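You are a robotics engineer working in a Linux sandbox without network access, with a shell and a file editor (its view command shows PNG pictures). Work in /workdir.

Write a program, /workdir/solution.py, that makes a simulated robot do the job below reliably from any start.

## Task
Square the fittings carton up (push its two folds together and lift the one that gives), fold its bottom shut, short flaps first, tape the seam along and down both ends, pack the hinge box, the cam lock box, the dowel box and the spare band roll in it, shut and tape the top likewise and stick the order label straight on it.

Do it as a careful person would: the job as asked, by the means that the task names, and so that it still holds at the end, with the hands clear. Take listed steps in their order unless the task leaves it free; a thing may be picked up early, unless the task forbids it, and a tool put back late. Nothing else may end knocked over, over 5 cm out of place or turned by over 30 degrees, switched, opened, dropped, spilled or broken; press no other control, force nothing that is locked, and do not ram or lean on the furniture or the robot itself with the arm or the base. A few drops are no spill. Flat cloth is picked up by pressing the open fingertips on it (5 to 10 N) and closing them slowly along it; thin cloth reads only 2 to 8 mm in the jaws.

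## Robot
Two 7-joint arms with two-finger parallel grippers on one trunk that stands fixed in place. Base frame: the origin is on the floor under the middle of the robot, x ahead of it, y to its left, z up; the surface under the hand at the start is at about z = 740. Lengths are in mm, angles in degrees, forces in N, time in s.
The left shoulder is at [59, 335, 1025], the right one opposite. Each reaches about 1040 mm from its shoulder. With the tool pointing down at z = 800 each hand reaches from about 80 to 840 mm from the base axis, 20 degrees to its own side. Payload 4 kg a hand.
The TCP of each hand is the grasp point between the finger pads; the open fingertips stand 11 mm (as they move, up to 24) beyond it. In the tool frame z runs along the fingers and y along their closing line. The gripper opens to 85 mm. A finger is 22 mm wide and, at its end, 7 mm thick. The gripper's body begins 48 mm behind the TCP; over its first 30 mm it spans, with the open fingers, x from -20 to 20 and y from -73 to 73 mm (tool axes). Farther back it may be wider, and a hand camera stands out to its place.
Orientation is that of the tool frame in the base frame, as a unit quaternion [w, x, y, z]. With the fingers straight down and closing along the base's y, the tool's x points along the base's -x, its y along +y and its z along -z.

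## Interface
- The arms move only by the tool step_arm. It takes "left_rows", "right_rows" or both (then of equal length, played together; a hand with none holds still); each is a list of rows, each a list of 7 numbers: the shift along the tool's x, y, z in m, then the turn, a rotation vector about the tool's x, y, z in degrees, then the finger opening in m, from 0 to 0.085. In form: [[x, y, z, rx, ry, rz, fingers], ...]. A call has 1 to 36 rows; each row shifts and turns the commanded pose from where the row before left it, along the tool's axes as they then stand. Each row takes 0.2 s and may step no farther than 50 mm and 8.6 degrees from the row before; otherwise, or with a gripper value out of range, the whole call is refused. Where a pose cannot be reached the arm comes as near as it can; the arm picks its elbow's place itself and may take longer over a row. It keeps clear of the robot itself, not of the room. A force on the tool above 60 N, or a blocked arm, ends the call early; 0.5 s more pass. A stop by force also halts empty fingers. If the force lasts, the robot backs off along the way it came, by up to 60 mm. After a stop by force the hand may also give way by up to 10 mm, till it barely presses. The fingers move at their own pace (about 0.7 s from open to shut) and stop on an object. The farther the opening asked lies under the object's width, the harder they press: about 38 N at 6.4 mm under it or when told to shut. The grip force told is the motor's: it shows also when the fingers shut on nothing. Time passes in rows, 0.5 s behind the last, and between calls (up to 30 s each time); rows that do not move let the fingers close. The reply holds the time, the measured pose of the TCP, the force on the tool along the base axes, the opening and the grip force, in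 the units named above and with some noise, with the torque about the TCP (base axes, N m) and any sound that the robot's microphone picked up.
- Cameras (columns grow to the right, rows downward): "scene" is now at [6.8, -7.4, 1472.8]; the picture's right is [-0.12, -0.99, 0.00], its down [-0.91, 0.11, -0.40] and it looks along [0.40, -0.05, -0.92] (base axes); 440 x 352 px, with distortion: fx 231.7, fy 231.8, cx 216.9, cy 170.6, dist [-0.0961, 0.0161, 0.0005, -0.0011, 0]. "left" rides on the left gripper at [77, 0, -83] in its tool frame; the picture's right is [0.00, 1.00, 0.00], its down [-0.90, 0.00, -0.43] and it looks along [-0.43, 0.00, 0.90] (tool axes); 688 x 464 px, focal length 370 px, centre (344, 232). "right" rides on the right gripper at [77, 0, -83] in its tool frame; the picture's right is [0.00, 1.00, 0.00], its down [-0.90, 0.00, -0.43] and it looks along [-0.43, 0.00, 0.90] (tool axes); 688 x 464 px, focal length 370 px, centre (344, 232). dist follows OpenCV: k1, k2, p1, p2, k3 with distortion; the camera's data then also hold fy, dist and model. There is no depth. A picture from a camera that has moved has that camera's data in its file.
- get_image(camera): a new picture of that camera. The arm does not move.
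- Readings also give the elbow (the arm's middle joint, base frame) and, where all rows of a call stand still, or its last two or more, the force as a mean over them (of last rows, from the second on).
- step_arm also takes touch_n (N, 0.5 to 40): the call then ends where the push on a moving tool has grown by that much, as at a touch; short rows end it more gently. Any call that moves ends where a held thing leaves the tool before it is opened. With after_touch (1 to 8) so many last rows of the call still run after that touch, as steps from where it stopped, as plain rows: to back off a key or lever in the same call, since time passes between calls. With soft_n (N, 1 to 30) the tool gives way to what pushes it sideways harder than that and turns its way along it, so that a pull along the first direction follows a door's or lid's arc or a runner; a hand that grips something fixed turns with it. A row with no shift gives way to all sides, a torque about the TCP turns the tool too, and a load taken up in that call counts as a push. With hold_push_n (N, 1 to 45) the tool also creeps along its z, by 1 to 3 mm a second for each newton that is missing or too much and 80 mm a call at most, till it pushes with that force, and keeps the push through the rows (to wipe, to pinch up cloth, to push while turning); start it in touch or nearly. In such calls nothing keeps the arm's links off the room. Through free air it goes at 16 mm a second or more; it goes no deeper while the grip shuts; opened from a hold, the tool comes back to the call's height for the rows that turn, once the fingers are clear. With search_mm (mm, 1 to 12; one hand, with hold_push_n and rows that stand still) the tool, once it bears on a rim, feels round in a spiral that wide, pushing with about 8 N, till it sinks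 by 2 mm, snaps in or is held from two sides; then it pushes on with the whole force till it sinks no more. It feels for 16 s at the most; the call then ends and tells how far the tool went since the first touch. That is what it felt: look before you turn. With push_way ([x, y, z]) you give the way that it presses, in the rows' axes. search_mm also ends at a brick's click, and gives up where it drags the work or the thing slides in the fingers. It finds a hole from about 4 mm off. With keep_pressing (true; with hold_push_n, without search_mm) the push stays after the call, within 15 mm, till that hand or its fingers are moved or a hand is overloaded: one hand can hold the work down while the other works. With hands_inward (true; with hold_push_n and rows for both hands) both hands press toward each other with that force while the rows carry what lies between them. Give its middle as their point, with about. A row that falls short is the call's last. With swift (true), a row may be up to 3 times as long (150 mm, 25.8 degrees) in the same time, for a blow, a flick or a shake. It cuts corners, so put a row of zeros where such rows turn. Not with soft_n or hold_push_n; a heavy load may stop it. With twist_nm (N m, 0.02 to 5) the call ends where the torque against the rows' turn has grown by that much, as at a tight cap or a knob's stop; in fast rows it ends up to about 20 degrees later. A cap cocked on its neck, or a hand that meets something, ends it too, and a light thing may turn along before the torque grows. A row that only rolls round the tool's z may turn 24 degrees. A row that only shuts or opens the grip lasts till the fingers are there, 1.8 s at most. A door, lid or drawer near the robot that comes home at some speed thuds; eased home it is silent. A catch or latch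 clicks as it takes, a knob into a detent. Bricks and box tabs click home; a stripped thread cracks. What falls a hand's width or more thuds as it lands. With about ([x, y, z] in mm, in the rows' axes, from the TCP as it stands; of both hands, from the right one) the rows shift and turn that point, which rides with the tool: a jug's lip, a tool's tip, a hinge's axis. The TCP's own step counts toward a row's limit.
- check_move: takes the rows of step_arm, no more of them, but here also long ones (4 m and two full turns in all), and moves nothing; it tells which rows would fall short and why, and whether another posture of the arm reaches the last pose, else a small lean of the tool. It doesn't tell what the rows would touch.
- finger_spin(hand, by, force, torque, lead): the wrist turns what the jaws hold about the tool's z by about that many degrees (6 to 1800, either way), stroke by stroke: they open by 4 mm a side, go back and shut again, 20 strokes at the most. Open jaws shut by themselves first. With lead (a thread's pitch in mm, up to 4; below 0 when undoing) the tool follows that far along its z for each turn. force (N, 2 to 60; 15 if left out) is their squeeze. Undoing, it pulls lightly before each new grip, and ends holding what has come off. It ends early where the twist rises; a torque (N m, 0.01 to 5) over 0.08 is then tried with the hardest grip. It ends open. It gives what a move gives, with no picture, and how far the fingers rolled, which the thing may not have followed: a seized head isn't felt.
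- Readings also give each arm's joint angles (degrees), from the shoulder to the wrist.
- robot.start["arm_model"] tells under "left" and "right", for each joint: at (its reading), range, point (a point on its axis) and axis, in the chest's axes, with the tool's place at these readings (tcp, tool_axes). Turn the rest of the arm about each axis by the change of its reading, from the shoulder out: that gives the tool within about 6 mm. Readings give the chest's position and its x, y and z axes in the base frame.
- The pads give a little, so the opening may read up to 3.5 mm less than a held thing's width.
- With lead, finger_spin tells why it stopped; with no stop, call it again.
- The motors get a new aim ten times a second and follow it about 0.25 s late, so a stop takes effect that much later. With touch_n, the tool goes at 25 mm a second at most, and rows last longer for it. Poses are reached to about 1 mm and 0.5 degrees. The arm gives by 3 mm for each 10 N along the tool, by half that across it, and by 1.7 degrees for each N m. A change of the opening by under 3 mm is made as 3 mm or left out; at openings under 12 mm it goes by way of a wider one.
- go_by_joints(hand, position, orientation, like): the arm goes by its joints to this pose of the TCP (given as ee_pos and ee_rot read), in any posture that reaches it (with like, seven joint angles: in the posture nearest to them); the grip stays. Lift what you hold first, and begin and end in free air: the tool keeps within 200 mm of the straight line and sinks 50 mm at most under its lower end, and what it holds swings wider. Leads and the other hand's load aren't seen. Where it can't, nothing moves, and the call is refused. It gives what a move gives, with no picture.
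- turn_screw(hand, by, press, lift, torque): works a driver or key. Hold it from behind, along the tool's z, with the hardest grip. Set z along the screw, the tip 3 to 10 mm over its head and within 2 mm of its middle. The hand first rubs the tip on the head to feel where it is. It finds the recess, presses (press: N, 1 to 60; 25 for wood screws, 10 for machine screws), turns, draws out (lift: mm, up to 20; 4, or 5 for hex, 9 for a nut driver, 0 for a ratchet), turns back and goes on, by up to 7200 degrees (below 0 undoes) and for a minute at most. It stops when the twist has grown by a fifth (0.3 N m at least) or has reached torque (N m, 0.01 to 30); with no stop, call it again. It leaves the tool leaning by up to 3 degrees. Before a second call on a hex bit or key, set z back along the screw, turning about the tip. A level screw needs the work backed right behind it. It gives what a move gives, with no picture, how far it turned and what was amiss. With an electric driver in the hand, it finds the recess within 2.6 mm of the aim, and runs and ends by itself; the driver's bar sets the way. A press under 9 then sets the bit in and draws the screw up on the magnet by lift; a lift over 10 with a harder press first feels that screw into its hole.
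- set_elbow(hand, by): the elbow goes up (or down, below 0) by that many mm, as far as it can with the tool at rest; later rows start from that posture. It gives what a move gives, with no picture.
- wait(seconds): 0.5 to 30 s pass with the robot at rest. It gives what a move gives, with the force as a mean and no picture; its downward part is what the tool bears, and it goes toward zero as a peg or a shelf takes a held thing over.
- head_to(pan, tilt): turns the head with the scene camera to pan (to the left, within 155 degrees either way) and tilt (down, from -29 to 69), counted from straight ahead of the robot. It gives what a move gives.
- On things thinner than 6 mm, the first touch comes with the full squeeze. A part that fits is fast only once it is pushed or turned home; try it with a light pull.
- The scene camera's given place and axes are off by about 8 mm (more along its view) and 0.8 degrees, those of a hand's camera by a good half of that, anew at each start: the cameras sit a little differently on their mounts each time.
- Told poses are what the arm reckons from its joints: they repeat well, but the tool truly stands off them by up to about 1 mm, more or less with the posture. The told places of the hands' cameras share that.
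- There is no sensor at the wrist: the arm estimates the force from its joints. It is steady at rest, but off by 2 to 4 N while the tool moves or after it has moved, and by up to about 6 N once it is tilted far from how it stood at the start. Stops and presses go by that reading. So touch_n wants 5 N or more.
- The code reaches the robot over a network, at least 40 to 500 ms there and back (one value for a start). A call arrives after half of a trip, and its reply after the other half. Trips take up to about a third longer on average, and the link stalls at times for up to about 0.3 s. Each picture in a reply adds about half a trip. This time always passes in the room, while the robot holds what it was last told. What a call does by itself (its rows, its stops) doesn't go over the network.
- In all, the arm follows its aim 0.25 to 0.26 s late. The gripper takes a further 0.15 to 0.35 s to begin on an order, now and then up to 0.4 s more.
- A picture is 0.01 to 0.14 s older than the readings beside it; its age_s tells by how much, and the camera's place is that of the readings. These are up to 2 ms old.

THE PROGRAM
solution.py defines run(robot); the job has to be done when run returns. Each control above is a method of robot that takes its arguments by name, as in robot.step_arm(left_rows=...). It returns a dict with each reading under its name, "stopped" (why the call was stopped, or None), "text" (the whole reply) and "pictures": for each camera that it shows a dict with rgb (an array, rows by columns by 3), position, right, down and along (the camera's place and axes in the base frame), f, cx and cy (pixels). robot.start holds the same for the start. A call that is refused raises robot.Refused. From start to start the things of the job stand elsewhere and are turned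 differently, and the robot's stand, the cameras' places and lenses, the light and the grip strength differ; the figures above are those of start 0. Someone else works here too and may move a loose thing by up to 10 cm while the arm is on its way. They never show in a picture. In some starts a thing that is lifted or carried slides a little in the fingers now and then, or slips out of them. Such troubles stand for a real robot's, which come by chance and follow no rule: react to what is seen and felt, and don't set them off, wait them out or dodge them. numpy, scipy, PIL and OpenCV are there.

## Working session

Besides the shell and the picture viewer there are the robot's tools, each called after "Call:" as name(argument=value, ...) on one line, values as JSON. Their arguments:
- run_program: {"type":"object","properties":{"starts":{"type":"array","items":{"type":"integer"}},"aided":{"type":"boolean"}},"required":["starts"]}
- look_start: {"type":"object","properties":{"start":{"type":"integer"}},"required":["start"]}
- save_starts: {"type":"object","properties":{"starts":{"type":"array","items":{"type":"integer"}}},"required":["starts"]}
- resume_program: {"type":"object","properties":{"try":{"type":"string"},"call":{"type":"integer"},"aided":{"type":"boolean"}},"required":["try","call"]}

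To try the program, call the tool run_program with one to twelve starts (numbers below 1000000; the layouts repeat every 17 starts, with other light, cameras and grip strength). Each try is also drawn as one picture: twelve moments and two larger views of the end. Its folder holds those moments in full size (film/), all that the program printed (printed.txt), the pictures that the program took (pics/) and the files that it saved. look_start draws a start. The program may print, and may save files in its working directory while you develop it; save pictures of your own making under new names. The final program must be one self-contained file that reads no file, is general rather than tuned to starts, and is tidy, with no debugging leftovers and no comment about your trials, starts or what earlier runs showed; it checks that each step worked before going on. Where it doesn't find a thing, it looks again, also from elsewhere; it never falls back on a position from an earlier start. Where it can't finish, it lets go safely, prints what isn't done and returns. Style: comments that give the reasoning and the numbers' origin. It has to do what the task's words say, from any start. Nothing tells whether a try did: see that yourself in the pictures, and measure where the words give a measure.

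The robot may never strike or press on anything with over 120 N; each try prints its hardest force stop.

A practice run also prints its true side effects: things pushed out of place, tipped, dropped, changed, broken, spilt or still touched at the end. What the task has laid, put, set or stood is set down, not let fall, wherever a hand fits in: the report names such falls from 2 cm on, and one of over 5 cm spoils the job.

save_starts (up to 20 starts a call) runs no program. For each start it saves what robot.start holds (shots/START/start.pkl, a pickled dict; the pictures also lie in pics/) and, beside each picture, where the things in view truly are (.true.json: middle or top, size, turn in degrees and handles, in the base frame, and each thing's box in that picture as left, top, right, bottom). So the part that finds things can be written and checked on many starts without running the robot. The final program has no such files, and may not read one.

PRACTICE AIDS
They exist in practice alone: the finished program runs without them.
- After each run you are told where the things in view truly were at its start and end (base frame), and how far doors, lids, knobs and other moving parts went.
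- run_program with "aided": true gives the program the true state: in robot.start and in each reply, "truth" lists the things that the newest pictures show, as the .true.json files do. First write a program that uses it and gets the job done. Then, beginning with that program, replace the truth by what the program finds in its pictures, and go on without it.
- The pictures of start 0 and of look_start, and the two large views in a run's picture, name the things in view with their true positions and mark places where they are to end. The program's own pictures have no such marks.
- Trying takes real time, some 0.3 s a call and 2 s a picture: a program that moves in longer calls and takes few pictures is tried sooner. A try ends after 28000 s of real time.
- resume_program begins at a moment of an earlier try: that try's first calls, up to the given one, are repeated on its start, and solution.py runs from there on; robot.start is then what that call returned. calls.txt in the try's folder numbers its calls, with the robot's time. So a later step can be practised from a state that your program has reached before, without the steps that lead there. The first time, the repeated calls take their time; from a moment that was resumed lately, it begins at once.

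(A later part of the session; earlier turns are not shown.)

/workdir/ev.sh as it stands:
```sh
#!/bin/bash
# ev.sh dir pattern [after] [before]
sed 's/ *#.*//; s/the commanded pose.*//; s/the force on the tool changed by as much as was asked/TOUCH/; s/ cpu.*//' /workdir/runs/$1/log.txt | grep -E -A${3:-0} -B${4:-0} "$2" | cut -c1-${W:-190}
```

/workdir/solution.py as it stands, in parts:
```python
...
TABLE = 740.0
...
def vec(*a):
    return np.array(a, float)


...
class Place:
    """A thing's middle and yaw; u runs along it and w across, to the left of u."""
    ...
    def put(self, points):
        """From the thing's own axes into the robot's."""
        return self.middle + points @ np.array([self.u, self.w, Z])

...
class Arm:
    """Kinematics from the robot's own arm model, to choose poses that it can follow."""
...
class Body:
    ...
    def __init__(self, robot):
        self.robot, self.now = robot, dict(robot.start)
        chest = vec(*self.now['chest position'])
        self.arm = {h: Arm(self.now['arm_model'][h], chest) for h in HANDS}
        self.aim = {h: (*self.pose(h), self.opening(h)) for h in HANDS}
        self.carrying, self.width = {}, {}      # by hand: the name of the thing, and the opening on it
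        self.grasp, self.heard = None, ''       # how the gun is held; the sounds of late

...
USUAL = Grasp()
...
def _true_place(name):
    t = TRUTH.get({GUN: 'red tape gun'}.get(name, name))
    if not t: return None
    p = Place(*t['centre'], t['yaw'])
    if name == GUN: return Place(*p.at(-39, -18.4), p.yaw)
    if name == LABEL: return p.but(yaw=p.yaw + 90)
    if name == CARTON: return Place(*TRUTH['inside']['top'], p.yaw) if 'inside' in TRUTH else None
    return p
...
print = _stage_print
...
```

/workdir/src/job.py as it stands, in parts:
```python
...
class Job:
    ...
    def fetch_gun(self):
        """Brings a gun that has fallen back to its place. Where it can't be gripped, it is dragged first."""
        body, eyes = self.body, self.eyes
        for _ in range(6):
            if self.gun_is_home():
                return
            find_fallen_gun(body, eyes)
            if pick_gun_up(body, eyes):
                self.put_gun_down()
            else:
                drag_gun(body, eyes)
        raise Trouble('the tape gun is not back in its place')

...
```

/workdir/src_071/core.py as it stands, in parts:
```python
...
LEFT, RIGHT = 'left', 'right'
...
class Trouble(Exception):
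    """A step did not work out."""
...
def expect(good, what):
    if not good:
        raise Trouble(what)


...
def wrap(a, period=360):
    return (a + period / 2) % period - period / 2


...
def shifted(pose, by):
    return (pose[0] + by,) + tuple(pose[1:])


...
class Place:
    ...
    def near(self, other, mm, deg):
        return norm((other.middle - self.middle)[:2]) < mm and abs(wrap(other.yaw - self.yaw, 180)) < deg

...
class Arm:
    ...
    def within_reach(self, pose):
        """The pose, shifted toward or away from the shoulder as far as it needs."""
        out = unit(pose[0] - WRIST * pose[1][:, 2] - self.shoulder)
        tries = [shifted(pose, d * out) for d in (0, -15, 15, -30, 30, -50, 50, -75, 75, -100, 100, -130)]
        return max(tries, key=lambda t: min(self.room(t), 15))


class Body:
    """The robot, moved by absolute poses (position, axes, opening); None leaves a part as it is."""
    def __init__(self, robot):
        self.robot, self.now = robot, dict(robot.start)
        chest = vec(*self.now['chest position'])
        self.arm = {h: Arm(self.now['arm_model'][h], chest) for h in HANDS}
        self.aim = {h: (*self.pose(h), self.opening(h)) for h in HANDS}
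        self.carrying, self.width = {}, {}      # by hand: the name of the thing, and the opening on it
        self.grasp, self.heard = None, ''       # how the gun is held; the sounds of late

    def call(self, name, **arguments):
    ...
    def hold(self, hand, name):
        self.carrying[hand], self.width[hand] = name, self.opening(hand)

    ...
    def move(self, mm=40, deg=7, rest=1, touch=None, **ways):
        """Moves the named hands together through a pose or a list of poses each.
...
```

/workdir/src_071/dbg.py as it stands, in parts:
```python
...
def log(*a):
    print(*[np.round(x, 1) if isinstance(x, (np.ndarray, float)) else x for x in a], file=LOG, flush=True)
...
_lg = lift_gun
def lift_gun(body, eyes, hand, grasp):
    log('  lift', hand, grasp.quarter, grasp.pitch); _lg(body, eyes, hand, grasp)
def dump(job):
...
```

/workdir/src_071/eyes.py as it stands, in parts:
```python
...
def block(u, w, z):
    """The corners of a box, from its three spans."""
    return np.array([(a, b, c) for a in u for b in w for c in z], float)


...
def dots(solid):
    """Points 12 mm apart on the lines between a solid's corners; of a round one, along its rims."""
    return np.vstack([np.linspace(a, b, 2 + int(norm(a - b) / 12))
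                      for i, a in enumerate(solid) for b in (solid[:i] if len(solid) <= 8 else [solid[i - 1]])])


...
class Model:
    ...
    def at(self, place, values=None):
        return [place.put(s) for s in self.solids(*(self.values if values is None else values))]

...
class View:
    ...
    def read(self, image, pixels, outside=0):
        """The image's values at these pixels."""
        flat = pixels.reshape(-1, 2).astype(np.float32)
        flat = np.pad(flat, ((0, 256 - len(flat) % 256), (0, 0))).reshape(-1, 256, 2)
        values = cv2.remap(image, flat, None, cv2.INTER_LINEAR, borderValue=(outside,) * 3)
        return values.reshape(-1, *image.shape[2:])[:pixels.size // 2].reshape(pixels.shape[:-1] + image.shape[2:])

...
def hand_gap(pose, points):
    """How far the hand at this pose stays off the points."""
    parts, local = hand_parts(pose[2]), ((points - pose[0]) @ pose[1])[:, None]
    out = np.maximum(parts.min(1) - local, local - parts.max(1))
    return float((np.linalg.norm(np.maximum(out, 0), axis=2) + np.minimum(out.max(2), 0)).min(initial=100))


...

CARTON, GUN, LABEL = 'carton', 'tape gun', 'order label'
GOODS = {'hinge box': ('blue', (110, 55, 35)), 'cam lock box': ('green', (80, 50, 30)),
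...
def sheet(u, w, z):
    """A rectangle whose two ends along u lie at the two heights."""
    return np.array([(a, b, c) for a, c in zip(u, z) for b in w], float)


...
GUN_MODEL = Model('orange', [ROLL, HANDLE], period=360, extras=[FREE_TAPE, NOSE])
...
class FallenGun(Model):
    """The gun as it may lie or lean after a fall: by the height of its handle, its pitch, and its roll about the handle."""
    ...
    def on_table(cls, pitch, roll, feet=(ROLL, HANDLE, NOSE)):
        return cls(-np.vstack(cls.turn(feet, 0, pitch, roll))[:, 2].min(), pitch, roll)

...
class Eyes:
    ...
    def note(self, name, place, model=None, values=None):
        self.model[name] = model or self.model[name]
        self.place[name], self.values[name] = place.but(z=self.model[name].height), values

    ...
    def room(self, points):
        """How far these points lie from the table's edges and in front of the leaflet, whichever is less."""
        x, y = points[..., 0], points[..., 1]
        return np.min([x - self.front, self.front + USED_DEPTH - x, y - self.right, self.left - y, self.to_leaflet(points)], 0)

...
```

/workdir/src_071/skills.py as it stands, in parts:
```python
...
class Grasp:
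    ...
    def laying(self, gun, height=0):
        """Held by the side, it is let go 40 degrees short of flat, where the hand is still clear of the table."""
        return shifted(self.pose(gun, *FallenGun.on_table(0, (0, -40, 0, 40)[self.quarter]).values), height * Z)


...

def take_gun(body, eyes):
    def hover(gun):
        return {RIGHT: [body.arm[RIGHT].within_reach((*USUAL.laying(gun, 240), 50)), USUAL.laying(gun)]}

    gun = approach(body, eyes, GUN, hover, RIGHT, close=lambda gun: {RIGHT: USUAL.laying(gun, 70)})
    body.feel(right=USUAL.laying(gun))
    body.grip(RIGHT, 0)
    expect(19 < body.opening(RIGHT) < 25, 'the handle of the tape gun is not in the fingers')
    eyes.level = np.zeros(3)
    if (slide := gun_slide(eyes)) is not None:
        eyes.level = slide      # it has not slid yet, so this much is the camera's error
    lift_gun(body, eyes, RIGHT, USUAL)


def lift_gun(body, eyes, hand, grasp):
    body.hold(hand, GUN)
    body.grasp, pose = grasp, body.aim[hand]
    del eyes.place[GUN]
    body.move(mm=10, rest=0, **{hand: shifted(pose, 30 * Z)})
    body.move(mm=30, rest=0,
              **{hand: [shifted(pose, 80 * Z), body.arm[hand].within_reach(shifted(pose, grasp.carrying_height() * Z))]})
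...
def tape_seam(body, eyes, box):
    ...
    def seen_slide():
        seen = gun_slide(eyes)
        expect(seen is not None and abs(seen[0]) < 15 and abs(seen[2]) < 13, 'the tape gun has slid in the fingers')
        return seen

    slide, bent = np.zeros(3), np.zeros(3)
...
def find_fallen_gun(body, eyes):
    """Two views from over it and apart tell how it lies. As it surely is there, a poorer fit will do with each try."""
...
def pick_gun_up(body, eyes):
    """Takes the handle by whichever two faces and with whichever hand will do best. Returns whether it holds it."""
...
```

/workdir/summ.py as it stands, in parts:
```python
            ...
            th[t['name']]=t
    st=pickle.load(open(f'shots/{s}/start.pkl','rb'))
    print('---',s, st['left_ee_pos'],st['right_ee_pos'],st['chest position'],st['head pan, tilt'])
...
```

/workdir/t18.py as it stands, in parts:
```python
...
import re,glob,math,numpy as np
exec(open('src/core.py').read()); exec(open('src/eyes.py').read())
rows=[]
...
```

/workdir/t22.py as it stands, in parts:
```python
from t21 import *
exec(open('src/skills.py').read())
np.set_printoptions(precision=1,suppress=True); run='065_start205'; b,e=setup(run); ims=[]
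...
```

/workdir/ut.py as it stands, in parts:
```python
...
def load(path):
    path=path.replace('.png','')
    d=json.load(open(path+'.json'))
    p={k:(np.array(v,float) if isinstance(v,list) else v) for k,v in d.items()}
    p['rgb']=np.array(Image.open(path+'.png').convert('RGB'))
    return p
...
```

```bash
cd /workdir && ls shots | tr '\n' ' ' && sed -n 421,456p src/eyes.py && sed -n 242,259p src/eyes.py && cat > t29.py <<'E'
import pickle, json, glob, sys
from solution import *
for s in range(17):
    fs = glob.glob(f'shots/{s}/pics/*.true.json') + glob.glob(f'shots/{s}/*.true.json')
    T = {}
    for f in fs:
        t = json.load(open(f)); t = t['things'] if isinstance(t, dict) else t
        T.update({x['name']: x for x in t})
    g, l = T.get('red tape gun'), T.get('order label')
    if not g or not l: print(s, 'missing', list(T)[:3]); continue
    st = pickle.load(open(f'shots/{s}/start.pkl', 'rb'))
    arm = Arm(st['arm_model']['right'], vec(*st['chest position']))
    p = Place(*g['centre'], g['yaw']); gun = Place(*p.at(-39, -18.4)[:2], TABLE, p.yaw)
    lab = Place(*l['centre'], l['yaw'] + 90)
    pts = np.vstack([dots(lab.put(x)) for x in (sheet((-45, 45), (-30, 30), (0, 0)), block((6, 98), (-53, 53), (-75, 0)))])
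    out = []
    for a in (30, 40, 50, 60):
        pose = (*USUAL.pose(gun, *FallenGun.on_table(0, a).values), 22)
        out.append('%d: gap %3.0f room %3.0f' % (a, hand_gap(pose, pts), arm.room(pose)))
    print(s, np.round(gun.middle[:2]), round(gun.yaw), np.round(lab.middle[:2]), ' | '.join(out))
E
cp solution_071.bak solution.py; python3 t29.py
```

```text
0 1 10 1003 1004 1005 1006 1007 1008 1009 1010 1011 1012 1013 1014 1015 1016 1017 1018 1019 1020 1021 1022 11 12 13 14 15 16 2 3 4 5 6 7 8 9     def solids(self, name):
        place = self.place[name]
        return self.model[name].at(place, self.values[name]) + [place.put(s) for s in self.model[name].extras]

    def points(self, *names):
        """Points on the edges and faces of those of these things that stand on the table."""
        return np.vstack([vec(0, 0, -1e4), *[dots(s) for name in names if name in self.place for s in self.solids(name)]])

    def others(self, *names):
        return self.points(*[name for name in self.place if name not in names])

    def off_others(self, points, name):
        """How far these points stay outside of the ground that the other things and the leaflet cover; negative inside."""
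        things = [np.vstack(self.solids(other)) for other in self.place if other != name] + [self.leaflet_solid()]
        hulls = [cv2.convexHull(np.float32(corners[:, :2])) for corners in things]
        return min(-cv2.pointPolygonTest(hull, (x, y), True) for hull in hulls for x, y, _ in points)

    def to_leaflet(self, points):
        x, y = points[..., 0], points[..., 1]
        (x0, y0), (x1, y1) = self.leaflet
        beside = np.maximum(0, np.maximum(y0 - y, y - y1))
        ahead = np.interp(y, (y0, y1), (x0, x1)) - x
        return np.where(beside > 0, np.hypot(beside, np.maximum(ahead, 0)), ahead)

    def room(self, points):
        """How far these points lie from the table's edges and in front of the leaflet, whichever is less."""
        x, y = points[..., 0], points[..., 1]
        return np.min([x - self.front, self.front + USED_DEPTH - x, y - self.right, self.left - y, self.to_leaflet(points)], 0)

    def leaflet_solid(self):
        """It leans back from its foot."""
        return np.array([(x + back, y, TABLE + up) for x, y in self.leaflet for back, up in ((0, 0), (95, 265), (130, 0))])

    def spots(self, step, margin):
        """A grid over the table, up to margin from its edges."""
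        grid = np.mgrid[self.front + margin:self.front + USED_DEPTH:step, self.right:self.left:step].reshape(2, -1).T
def hand_parts(opening):
    """The hand as boxes in the tool's axes, a little oversize: body, camera, wrist, fingers and knuckles."""
    half = opening / 2
    parts = [block((-54, 40), (-60, 60), (-135, -50)), block((40, 97), (-47, 47), (-167, -84)),
             block((-44, 44), (-44, 44), (-350, -135))]
    for s in (-1, 1):
        parts += [block((-13, 13), (s * half, s * (half + 11)), (-28, tip_length(opening) + 1)),
                  block((-15, 15), (s * (half + 2), s * (42 + .75 * half)), (-52, -26))]
    return np.array(parts)


def hand_gap(pose, points):
    """How far the hand at this pose stays off the points."""
    parts, local = hand_parts(pose[2]), ((points - pose[0]) @ pose[1])[:, None]
    out = np.maximum(parts.min(1) - local, local - parts.max(1))
    return float((np.linalg.norm(np.maximum(out, 0), axis=2) + np.minimum(out.max(2), 0)).min(initial=100))


0 [ 463. -327.] 0 [ 491. -499.] 30: gap  25 room 162 | 40: gap  13 room 179 | 50: gap  -1 room 198 | 60: gap -18 room 202
1 [ 521. -158.] 7 [ 489. -318.] 30: gap  24 room 208 | 40: gap  12 room 213 | 50: gap  -4 room 222 | 60: gap -21 room 225
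2 [ 609. -172.] -7 [ 584. -328.] 30: gap  14 room 202 | 40: gap   2 room 208 | 50: gap -11 room 207 | 60: gap -26 room 201
3 [ 535. -298.] 15 [ 438. -446.] 30: gap   2 room 202 | 40: gap  -6 room 181 | 50: gap -16 room 159 | 60: gap -30 room 134
4 missing ['fittings carton', 'hinge box', 'fittings carton inside']
5 [ 499. -313.] 0 [ 552. -450.] 30: gap  19 room 189 | 40: gap   7 room 203 | 50: gap  -7 room 220 | 60: gap -24 room 202
6 [ 573. -196.] 5 [ 542. -347.] 30: gap  12 room 206 | 40: gap   1 room 199 | 50: gap -13 room 189 | 60: gap -28 room 176
7 [ 579. -263.] 0 [ 546. -393.] 30: gap  -4 room 206 | 40: gap -10 room 197 | 50: gap -20 room 186 | 60: gap -32 room 171
8 [ 552. -300.] 2 [ 568. -467.] 30: gap  32 room 216 | 40: gap  18 room 203 | 50: gap   2 room 188 | 60: gap -16 room 170
9 missing ['fittings carton', 'hinge box', 'fittings carton inside']
10 [ 549. -263.] 0 [ 602. -400.] 30: gap  19 room 227 | 40: gap   7 room 225 | 50: gap  -7 room 212 | 60: gap -24 room 197
11 [ 607. -194.] -4 [ 698. -332.] 30: gap  22 room 194 | 40: gap  16 room 195 | 50: gap   2 room 192 | 60: gap -11 room 183
12 [ 499. -313.] 0 [ 552. -450.] 30: gap  19 room 188 | 40: gap   7 room 202 | 50: gap  -7 room 219 | 60: gap -24 room 202
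13 [ 567. -263.] -7 [ 675. -428.] 30: gap  46 room 225 | 40: gap  32 room 228 | 50: gap  16 room 225 | 60: gap  -4 room 213
14 [ 533. -286.] -5 [ 654. -426.] 30: gap  29 room 202 | 40: gap  18 room 209 | 50: gap   2 room 221 | 60: gap  -5 room 224
15 [ 613. -350.] 1 [ 555. -514.] 30: gap  -2 room 147 | 40: gap -12 room 132 | 50: gap -21 room 116 | 60: gap -31 room  98
16 [ 498. -279.] -6 [ 472. -420.] 30: gap   5 room 164 | 40: gap  -6 room 170 | 50: gap -18 room 182 | 60: gap -31 room 197
```

```bash
cd /workdir && python3 - <<'E'
s = open('t29.py').read()
s = s.replace("for a in (30, 40, 50, 60):", "for a in ((8, 12), (16, 26), (24, 42), (30, 58)):").replace("on_table(0, a)", "on_table(*a)").replace("'%d: gap %3.0f room %3.0f' % (a,", "'%d: gap %3.0f room %3.0f' % (a[1],")
open('t29.py', 'w').write(s)
E
python3 t29.py
```

```text
0 [ 463. -327.] 0 [ 491. -499.] 12: gap  49 room 188 | 26: gap  47 room 170 | 42: gap  42 room 125 | 58: gap  23 room 109
1 [ 521. -158.] 7 [ 489. -318.] 12: gap  55 room 202 | 26: gap  60 room 170 | 42: gap  61 room 141 | 58: gap  51 room 140
2 [ 609. -172.] -7 [ 584. -328.] 12: gap  39 room 137 | 26: gap  40 room 118 | 42: gap  38 room 111 | 58: gap  23 room 123
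3 [ 535. -298.] 15 [ 438. -446.] 12: gap  43 room 192 | 26: gap  49 room 121 | 42: gap  57 room  63 | 58: gap  49 room  38
4 missing ['fittings carton', 'hinge box', 'fittings carton inside']
5 [ 499. -313.] 0 [ 552. -450.] 12: gap  32 room 219 | 26: gap  37 room 162 | 42: gap  40 room 119 | 58: gap  23 room 106
6 [ 573. -196.] 5 [ 542. -347.] 12: gap  45 room 161 | 26: gap  50 room 125 | 42: gap  46 room 102 | 58: gap  37 room 103
7 [ 579. -263.] 0 [ 546. -393.] 12: gap  16 room 165 | 26: gap  26 room 126 | 42: gap  34 room 101 | 58: gap  29 room  99
8 [ 552. -300.] 2 [ 568. -467.] 12: gap  58 room 185 | 26: gap  55 room 140 | 42: gap  51 room  96 | 58: gap  40 room  84
9 missing ['fittings carton', 'hinge box', 'fittings carton inside']
10 [ 549. -263.] 0 [ 602. -400.] 12: gap  32 room 192 | 26: gap  37 room 154 | 42: gap  40 room 119 | 58: gap  23 room 113
11 [ 607. -194.] -4 [ 698. -332.] 12: gap  42 room 136 | 26: gap  42 room 111 | 42: gap  42 room  98 | 58: gap  23 room 106
12 [ 499. -313.] 0 [ 552. -450.] 12: gap  32 room 218 | 26: gap  37 room 163 | 42: gap  40 room 120 | 58: gap  23 room 106
13 [ 567. -263.] -7 [ 675. -428.] 12: gap  68 room 184 | 26: gap  59 room 153 | 42: gap  49 room 135 | 58: gap  29 room 138
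14 [ 533. -286.] -5 [ 654. -426.] 12: gap  60 room 214 | 26: gap  54 room 168 | 42: gap  41 room 135 | 58: gap  24 room 130
15 [ 613. -350.] 1 [ 555. -514.] 12: gap  28 room 122 | 26: gap  33 room  73 | 42: gap  39 room  38 | 58: gap  28 room  29
16 [ 498. -279.] -6 [ 472. -420.] 12: gap  33 room 210 | 26: gap  36 room 185 | 42: gap  35 room 153 | 58: gap  23 room 149
```

```bash
cd /workdir && python3 - <<'E'
def sub(f, a, b):
    s = open(f).read(); assert s.count(a) == 1, (f, a, s.count(a)); open(f, 'w').write(s.replace(a, b))
sub('src/core.py', """        self.grasp, self.heard = None, ''       # how the gun is held; the sounds of late
""", """        self.grasp, self.sagged = None, False   # how the gun is held; whether it has ever turned far in the jaws
        self.heard = ''                         # the sounds of late
""")
sub('src/skills.py', """def take_gun(body, eyes):
    def hover(gun):
        return {RIGHT: [body.arm[RIGHT].within_reach((*USUAL.laying(gun, 240), 50)), USUAL.laying(gun)]}
""", """def take_gun(body, eyes):
    \"\"\"A grip of about 20 N may not hold it level. If it has sagged before, it is tipped on edge while the table still bears
    its nose, which halves the moment about the closing line; the pitch keeps the hand over the label dispenser.\"\"\"
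    def tipping(gun):
        stances = ((8, 12), (16, 26), (24, 42), (30, 58)) if body.sagged else ()
        return [USUAL.pose(gun, *FallenGun.on_table(pitch, roll).values) for pitch, roll in stances]

    def hover(gun):
        return {RIGHT: [body.arm[RIGHT].within_reach((*USUAL.laying(gun, 240), 50)), USUAL.laying(gun), *tipping(gun)]}
""")
sub('src/skills.py', """    lift_gun(body, eyes, RIGHT, USUAL)


def lift_gun(body, eyes, hand, grasp):
    body.hold(hand, GUN)
    body.grasp, pose = grasp, body.aim[hand]
    del eyes.place[GUN]
    body.move(mm=10, rest=0, **{hand: shifted(pose, 30 * Z)})
""", """    lift_gun(body, eyes, RIGHT, USUAL, tipping(gun))


def lift_gun(body, eyes, hand, grasp, tipping=()):
    body.hold(hand, GUN)
    body.grasp, pose = grasp, tipping[-1] if tipping else body.aim[hand]
    del eyes.place[GUN]
    body.move(mm=10, deg=5, rest=0, **{hand: [*tipping, shifted(pose, 30 * Z)]})
""")
sub('src/skills.py', """        expect(seen is not None and abs(seen[0]) < 15 and abs(seen[2]) < 13, 'the tape gun has slid in the fingers')
        return seen
""", """        if seen is None or abs(seen[0]) > 15 or abs(seen[2]) > 13:
            body.sagged = True
            raise Trouble('the tape gun has slid in the fingers')
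        return seen
""")
sub('src/job.py', """            find_fallen_gun(body, eyes)
            if pick_gun_up(body, eyes):
""", """            find_fallen_gun(body, eyes)
            gun, (_, pitch, roll) = eyes.place[GUN], eyes.model[GUN].values
            if gun.near(self.gun_home, 20, 10) and gun.u @ self.gun_home.u > 0 and max(abs(pitch), abs(wrap(roll))) < 4:
                eyes.note(GUN, gun, GUN_MODEL)
            elif pick_gun_up(body, eyes):
""")
sub('src/dbg.py', """def lift_gun(body, eyes, hand, grasp):
    log('  lift', hand, grasp.quarter, grasp.pitch); _lg(body, eyes, hand, grasp)""", """def lift_gun(body, eyes, hand, grasp, *a):
    log('  lift', hand, grasp.quarter, grasp.pitch, body.sagged); _lg(body, eyes, hand, grasp, *a)""")
E
sed -n 417,420p src/eyes.py; sed -n 577,592p src/eyes.py
cat > src/e11.py <<'E'
_init = Body.__init__
def _forced(self, robot):
    _init(self, robot); self.sagged = True
Body.__init__ = _forced
E
./mk.sh core eyes skills job dbg
```

```text
    def note(self, name, place, model=None, values=None):
        self.model[name] = model or self.model[name]
        self.place[name], self.values[name] = place.but(z=self.model[name].height), values

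    def see_fallen_gun(self, views, near, enough=SEEN):
        hidden, spots = [self.covers(GUN, v) for v in views], near[:2] + np.mgrid[-130:131:13, -130:131:13].reshape(2, -1).T
        models = [FallenGun.on_table(pitch, roll) for pitch in (-20, 0, 20) for roll in range(0, 360, 45)]
        if self.room(near) < 80:        # it may stand on its roll and hang one end over the table's edge
            models += [FallenGun.on_table(pitch, roll, [ROLL]) for pitch in (-60, -40, -20, 20, 40) for roll in (-90, 90)]
        fits = [self.match(GUN, model, views, hidden, place)
                for model in models for place in search(model, views, hidden, spots)[:2]]
        for count in (4, 1):        # the best are fitted again from where they have got to
            for _, place, _, values in sorted(fits, key=lambda f: -f[0])[:count]:
                model = FallenGun(*values)
                fits += [self.match(GUN, model, views, hidden, p) for p in (place, overlap(model, place, views, hidden))]
        share, place, _, values = max(fits, default=(0, None, None, None), key=lambda f: f[0])
        if share > enough:
            self.note(GUN, place, FallenGun(*values))
        return share > enough
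```

Call:
run_program(starts=[253], aided=true)

```text
start 253: the program ran to its end; ended at 2044 s after 712 calls; force stops 0; side effects: none; picture: runs/073_start253/film.png
truly, at the start (base frame, mm): fittings carton middle [528.0, 55.0, 742.0], turned -87.0 degrees; hinge box middle [788.0, 189.0, 757.0], turned 3.0 degrees; fittings carton inside top [485.0, 53.0, 818.0], turned -87.0 degrees; cam lock box middle [637.0, 233.0, 755.0], turned -61.0 degrees; dowel box middle [769.0, 91.0, 756.0], turned -174.0 degrees; spare band roll middle [527.0, 336.0, 751.0], turned 178.0 degrees; order label middle [555.0, -514.0, 815.0], turned -71.0 degrees; fittings carton back wall middle [535.0, -95.0, 751.0], turned to 178.0 degrees (shut 90.0, open 0.0); fittings carton back bottom flap middle [449.0, -99.0, 751.0], turned to 0.0 degrees (shut 90.0, open 0.0); fittings carton back top flap middle [621.0, -90.0, 751.0], turned to 0.0 degrees (shut 90.0, open 0.0); fittings carton front bottom flap middle [441.0, 51.0, 742.0], turned to 0.0 degrees (shut 90.0, open 0.0); fittings carton front top flap middle [614.0, 60.0, 742.0], turned to 0.0 degrees (shut 90.0, open 0.0); fittings carton left wall middle [526.0, 90.0, 748.0], turned to 2.0 degrees (shut 90.0, open 0.0); fittings carton left bottom flap middle [443.0, 86.0, 748.0], turned to 0.0 degrees (shut 90.0, open 0.0); red tape gun middle [652.0, -331.0, 769.0], turned 1.0 degrees; fittings carton left top flap middle [608.0, 94.0, 748.0], turned to 0.0 degrees (shut 90.0, open 0.0)
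truly, at the end (base frame, mm): fittings carton middle [645.0, 211.0, 790.0], turned -20.0 degrees; order label middle [635.0, 179.0, 840.0], turned -111.0 degrees; fittings carton left top flap middle [550.0, 163.0, 834.0], turned to 90.0 degrees (shut 90.0, open 0.0); fittings carton front top flap middle [632.0, 175.0, 838.0], turned to 90.3 degrees (shut 90.0, open 0.0); fittings carton left wall middle [514.0, 176.0, 790.0], turned to 89.9 degrees (shut 90.0, open 0.0); order label dispenser middle [603.0, -498.0, 777.0], turned -71.0 degrees; fittings carton back top flap middle [606.0, 102.0, 838.0], turned to 90.2 degrees (shut 90.0, open 0.0); red tape gun middle [654.0, -335.0, 769.0], turned 1.0 degrees; fittings carton back wall middle [593.0, 66.0, 790.0], turned to 90.1 degrees (shut 90.0, open 0.0)
truly, parts that move: fittings carton back wall turns from 90 (shut) to 0 (open) degrees: 178 at the start, 45 to 178 on the way, 90.1 at the end; fittings carton back bottom flap turns from 90 (shut) to 0 (open) degrees: 0 at the start, 0 to 90.3 on the way, 90 at the end; fittings carton back top flap turns from 90 (shut) to 0 (open) degrees: 0 at the start, -0.2 to 90.6 on the way, 90.2 at the end; fittings carton front bottom flap turns from 90 (shut) to 0 (open) degrees: 0 at the start, 0 to 90.5 on the way, 90 at the end; fittings carton front top flap turns from 90 (shut) to 0 (open) degrees: 0 at the start, -0.8 to 90.3 on the way, 90.3 at the end; fittings carton left wall turns from 90 (shut) to 0 (open) degrees: 2 at the start, 2 to 135 on the way, 89.9 at the end; fittings carton left bottom flap turns from 90 (shut) to 0 (open) degrees: 0 at the start, 0 to 127 on the way, 89.7 at the end; fittings carton left top flap turns from 90 (shut) to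 0 (open) degrees: 0 at the start, 0 to 126.8 on the way, 90 at the end
Trying to tape the bottom: the tape gun has slid in the fingers.
The carton is packed, taped and labelled.
```

```bash
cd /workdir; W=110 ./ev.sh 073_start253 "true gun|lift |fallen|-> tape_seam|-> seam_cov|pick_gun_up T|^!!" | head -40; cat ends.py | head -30
```

```text
  true gun: dx 0.6 z at centre 0.9 turn -0.0
  lift right 0 0 False
--
  true gun: dx -3.4 z at centre 32.9 turn -41.4
!! Trying to tape the bottom: the tape gun has slid in the fingers.
--
  true gun: dx -2.2 z at centre 33.7 turn -41.9
--
252 find_fallen_gun:1652  l[500 310 1081] e[0 0 1] F[1 -0 1] g85/0 | 585,65,864 y-20 t90 W 89 . 90 B 87 87 52 
253 find_fallen_gun:1655  r[643 -403 1040] e[-0 -0 -0] F[-1 0 1] g85/0 | 585,65,864 y-20 t90 W 89 . 90 B 87 87
255 find_fallen_gun:1655  r[644 -245 1042] e[0 0 1] F[-2 1 0] g85/0 | 585,65,864 y-20 t90 W 89 . 90 B 87 87 52
  fallen True near [714 -324 775] sh [63 63 62 62 62] [615 -351 740] y2 [28 1 10] true [654 -332 769] y2 t0
--
  lift right 0 0 True
--
  -> pick_gun_up True
--
  true gun: dx -0.6 z at centre 0.1 turn -0.3
  lift right 0 0 True
--
  true gun: dx -1.3 z at centre 1.8 turn -2.1
--
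  true gun: dx -0.4 z at centre 1.9 turn -1.9
--
  -> tape_seam True
--
  true gun: dx -2.3 z at centre 35.5 turn -42.4
--
343 find_fallen_gun:1652  l[500 310 1080] e[-0 -0 -0] F[1 0 2] g85/0 | 584,65,864 y-20 t90 W 89 . 90 B 90 90 9
344 find_fallen_gun:1655  r[643 -403 1041] e[-0 -0 0] F[-1 -1 -0] g85/0 | 584,65,864 y-20 t90 W 89 . 90 B 90 9
346 find_fallen_gun:1655  r[643 -245 1040] e[-0 0 -0] F[-1 1 1] g85/0 | 584,65,864 y-20 t90 W 89 . 90 B 90 90 
  fallen True near [714 -324 775] sh [62 61 61 61 61] [616 -351 740] y1 [28 1 10] true [655 -332 769] y1 t0
--
  lift right 0 0 True
--
  -> pick_gun_up True
--
  -> seam_covered True
--
  true gun: dx -0.9 z at centre 0.9 turn -0.2
#!/usr/bin/env python3
# ends.py RUN : per start, the last right picture (label) and the two bare_seam pictures
import sys,glob,re,json
import numpy as np
from PIL import Image, ImageDraw
tiles=[]
for d in sorted(glob.glob(f'runs/{sys.argv[1]}_start*')):
    key=lambda f:int(f.split('/')[-1].split('_')[0])
    r=sorted(glob.glob(d+'/pics/*_right.png'),key=key)[-1]
    seams=[]
    for f in sorted(glob.glob(d+'/pics/*_left.png'),key=key):
        j=json.load(open(f[:-3]+'json')); a=j.get('along') or j.get('forward')
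        if abs(a[2]+.884)<.006 and a[0]>.3: seams.append((round(j['position'][2]>1095),f))
    last={k:f for k,f in seams}
    col=Image.new('RGB',(130,450))
    for k,f in enumerate([last.get(1),last.get(0)]):
        if f: col.paste(Image.open(f).crop((60,80,500,384)).rotate(-90 if 0 else 90,expand=True).resize((130,150)),(0,150*k))
    col.paste(Image.open(r).crop((204,72,484,392)).resize((130,150)),(0,300))
    ImageDraw.Draw(col).text((2,2),d.split('start')[1],fill=(255,255,0)); tiles.append(np.array(col))
Image.fromarray(np.hstack(tiles)).save('v/a.png')
```

```bash
cd /workdir && python3 - <<'E'
def sub(f, a, b):
    s = open(f).read(); assert s.count(a) == 1, (f, a, s.count(a)); open(f, 'w').write(s.replace(a, b))
sub('src/job.py', """            if gun.near(self.gun_home, 20, 10) and gun.u @ self.gun_home.u > 0 and max(abs(pitch), abs(wrap(roll))) < 4:
                eyes.note(GUN, gun, GUN_MODEL)
""", """            if gun.near(self.gun_home, 20, 10) and gun.u @ self.gun_home.u > 0 and abs(pitch) < 5 and abs(wrap(roll)) < 15:
                eyes.note(GUN, gun, GUN_MODEL)      # it lies flat there, as well as the fit can tell
""")
E
cat src/stop5.py; ./mk.sh core eyes skills job dbg e11 stop5
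```

```text
class Done(Exception): pass
def _to(self):
    self.check_tape(); self.labelled = True
Job.turn_over = _to
```

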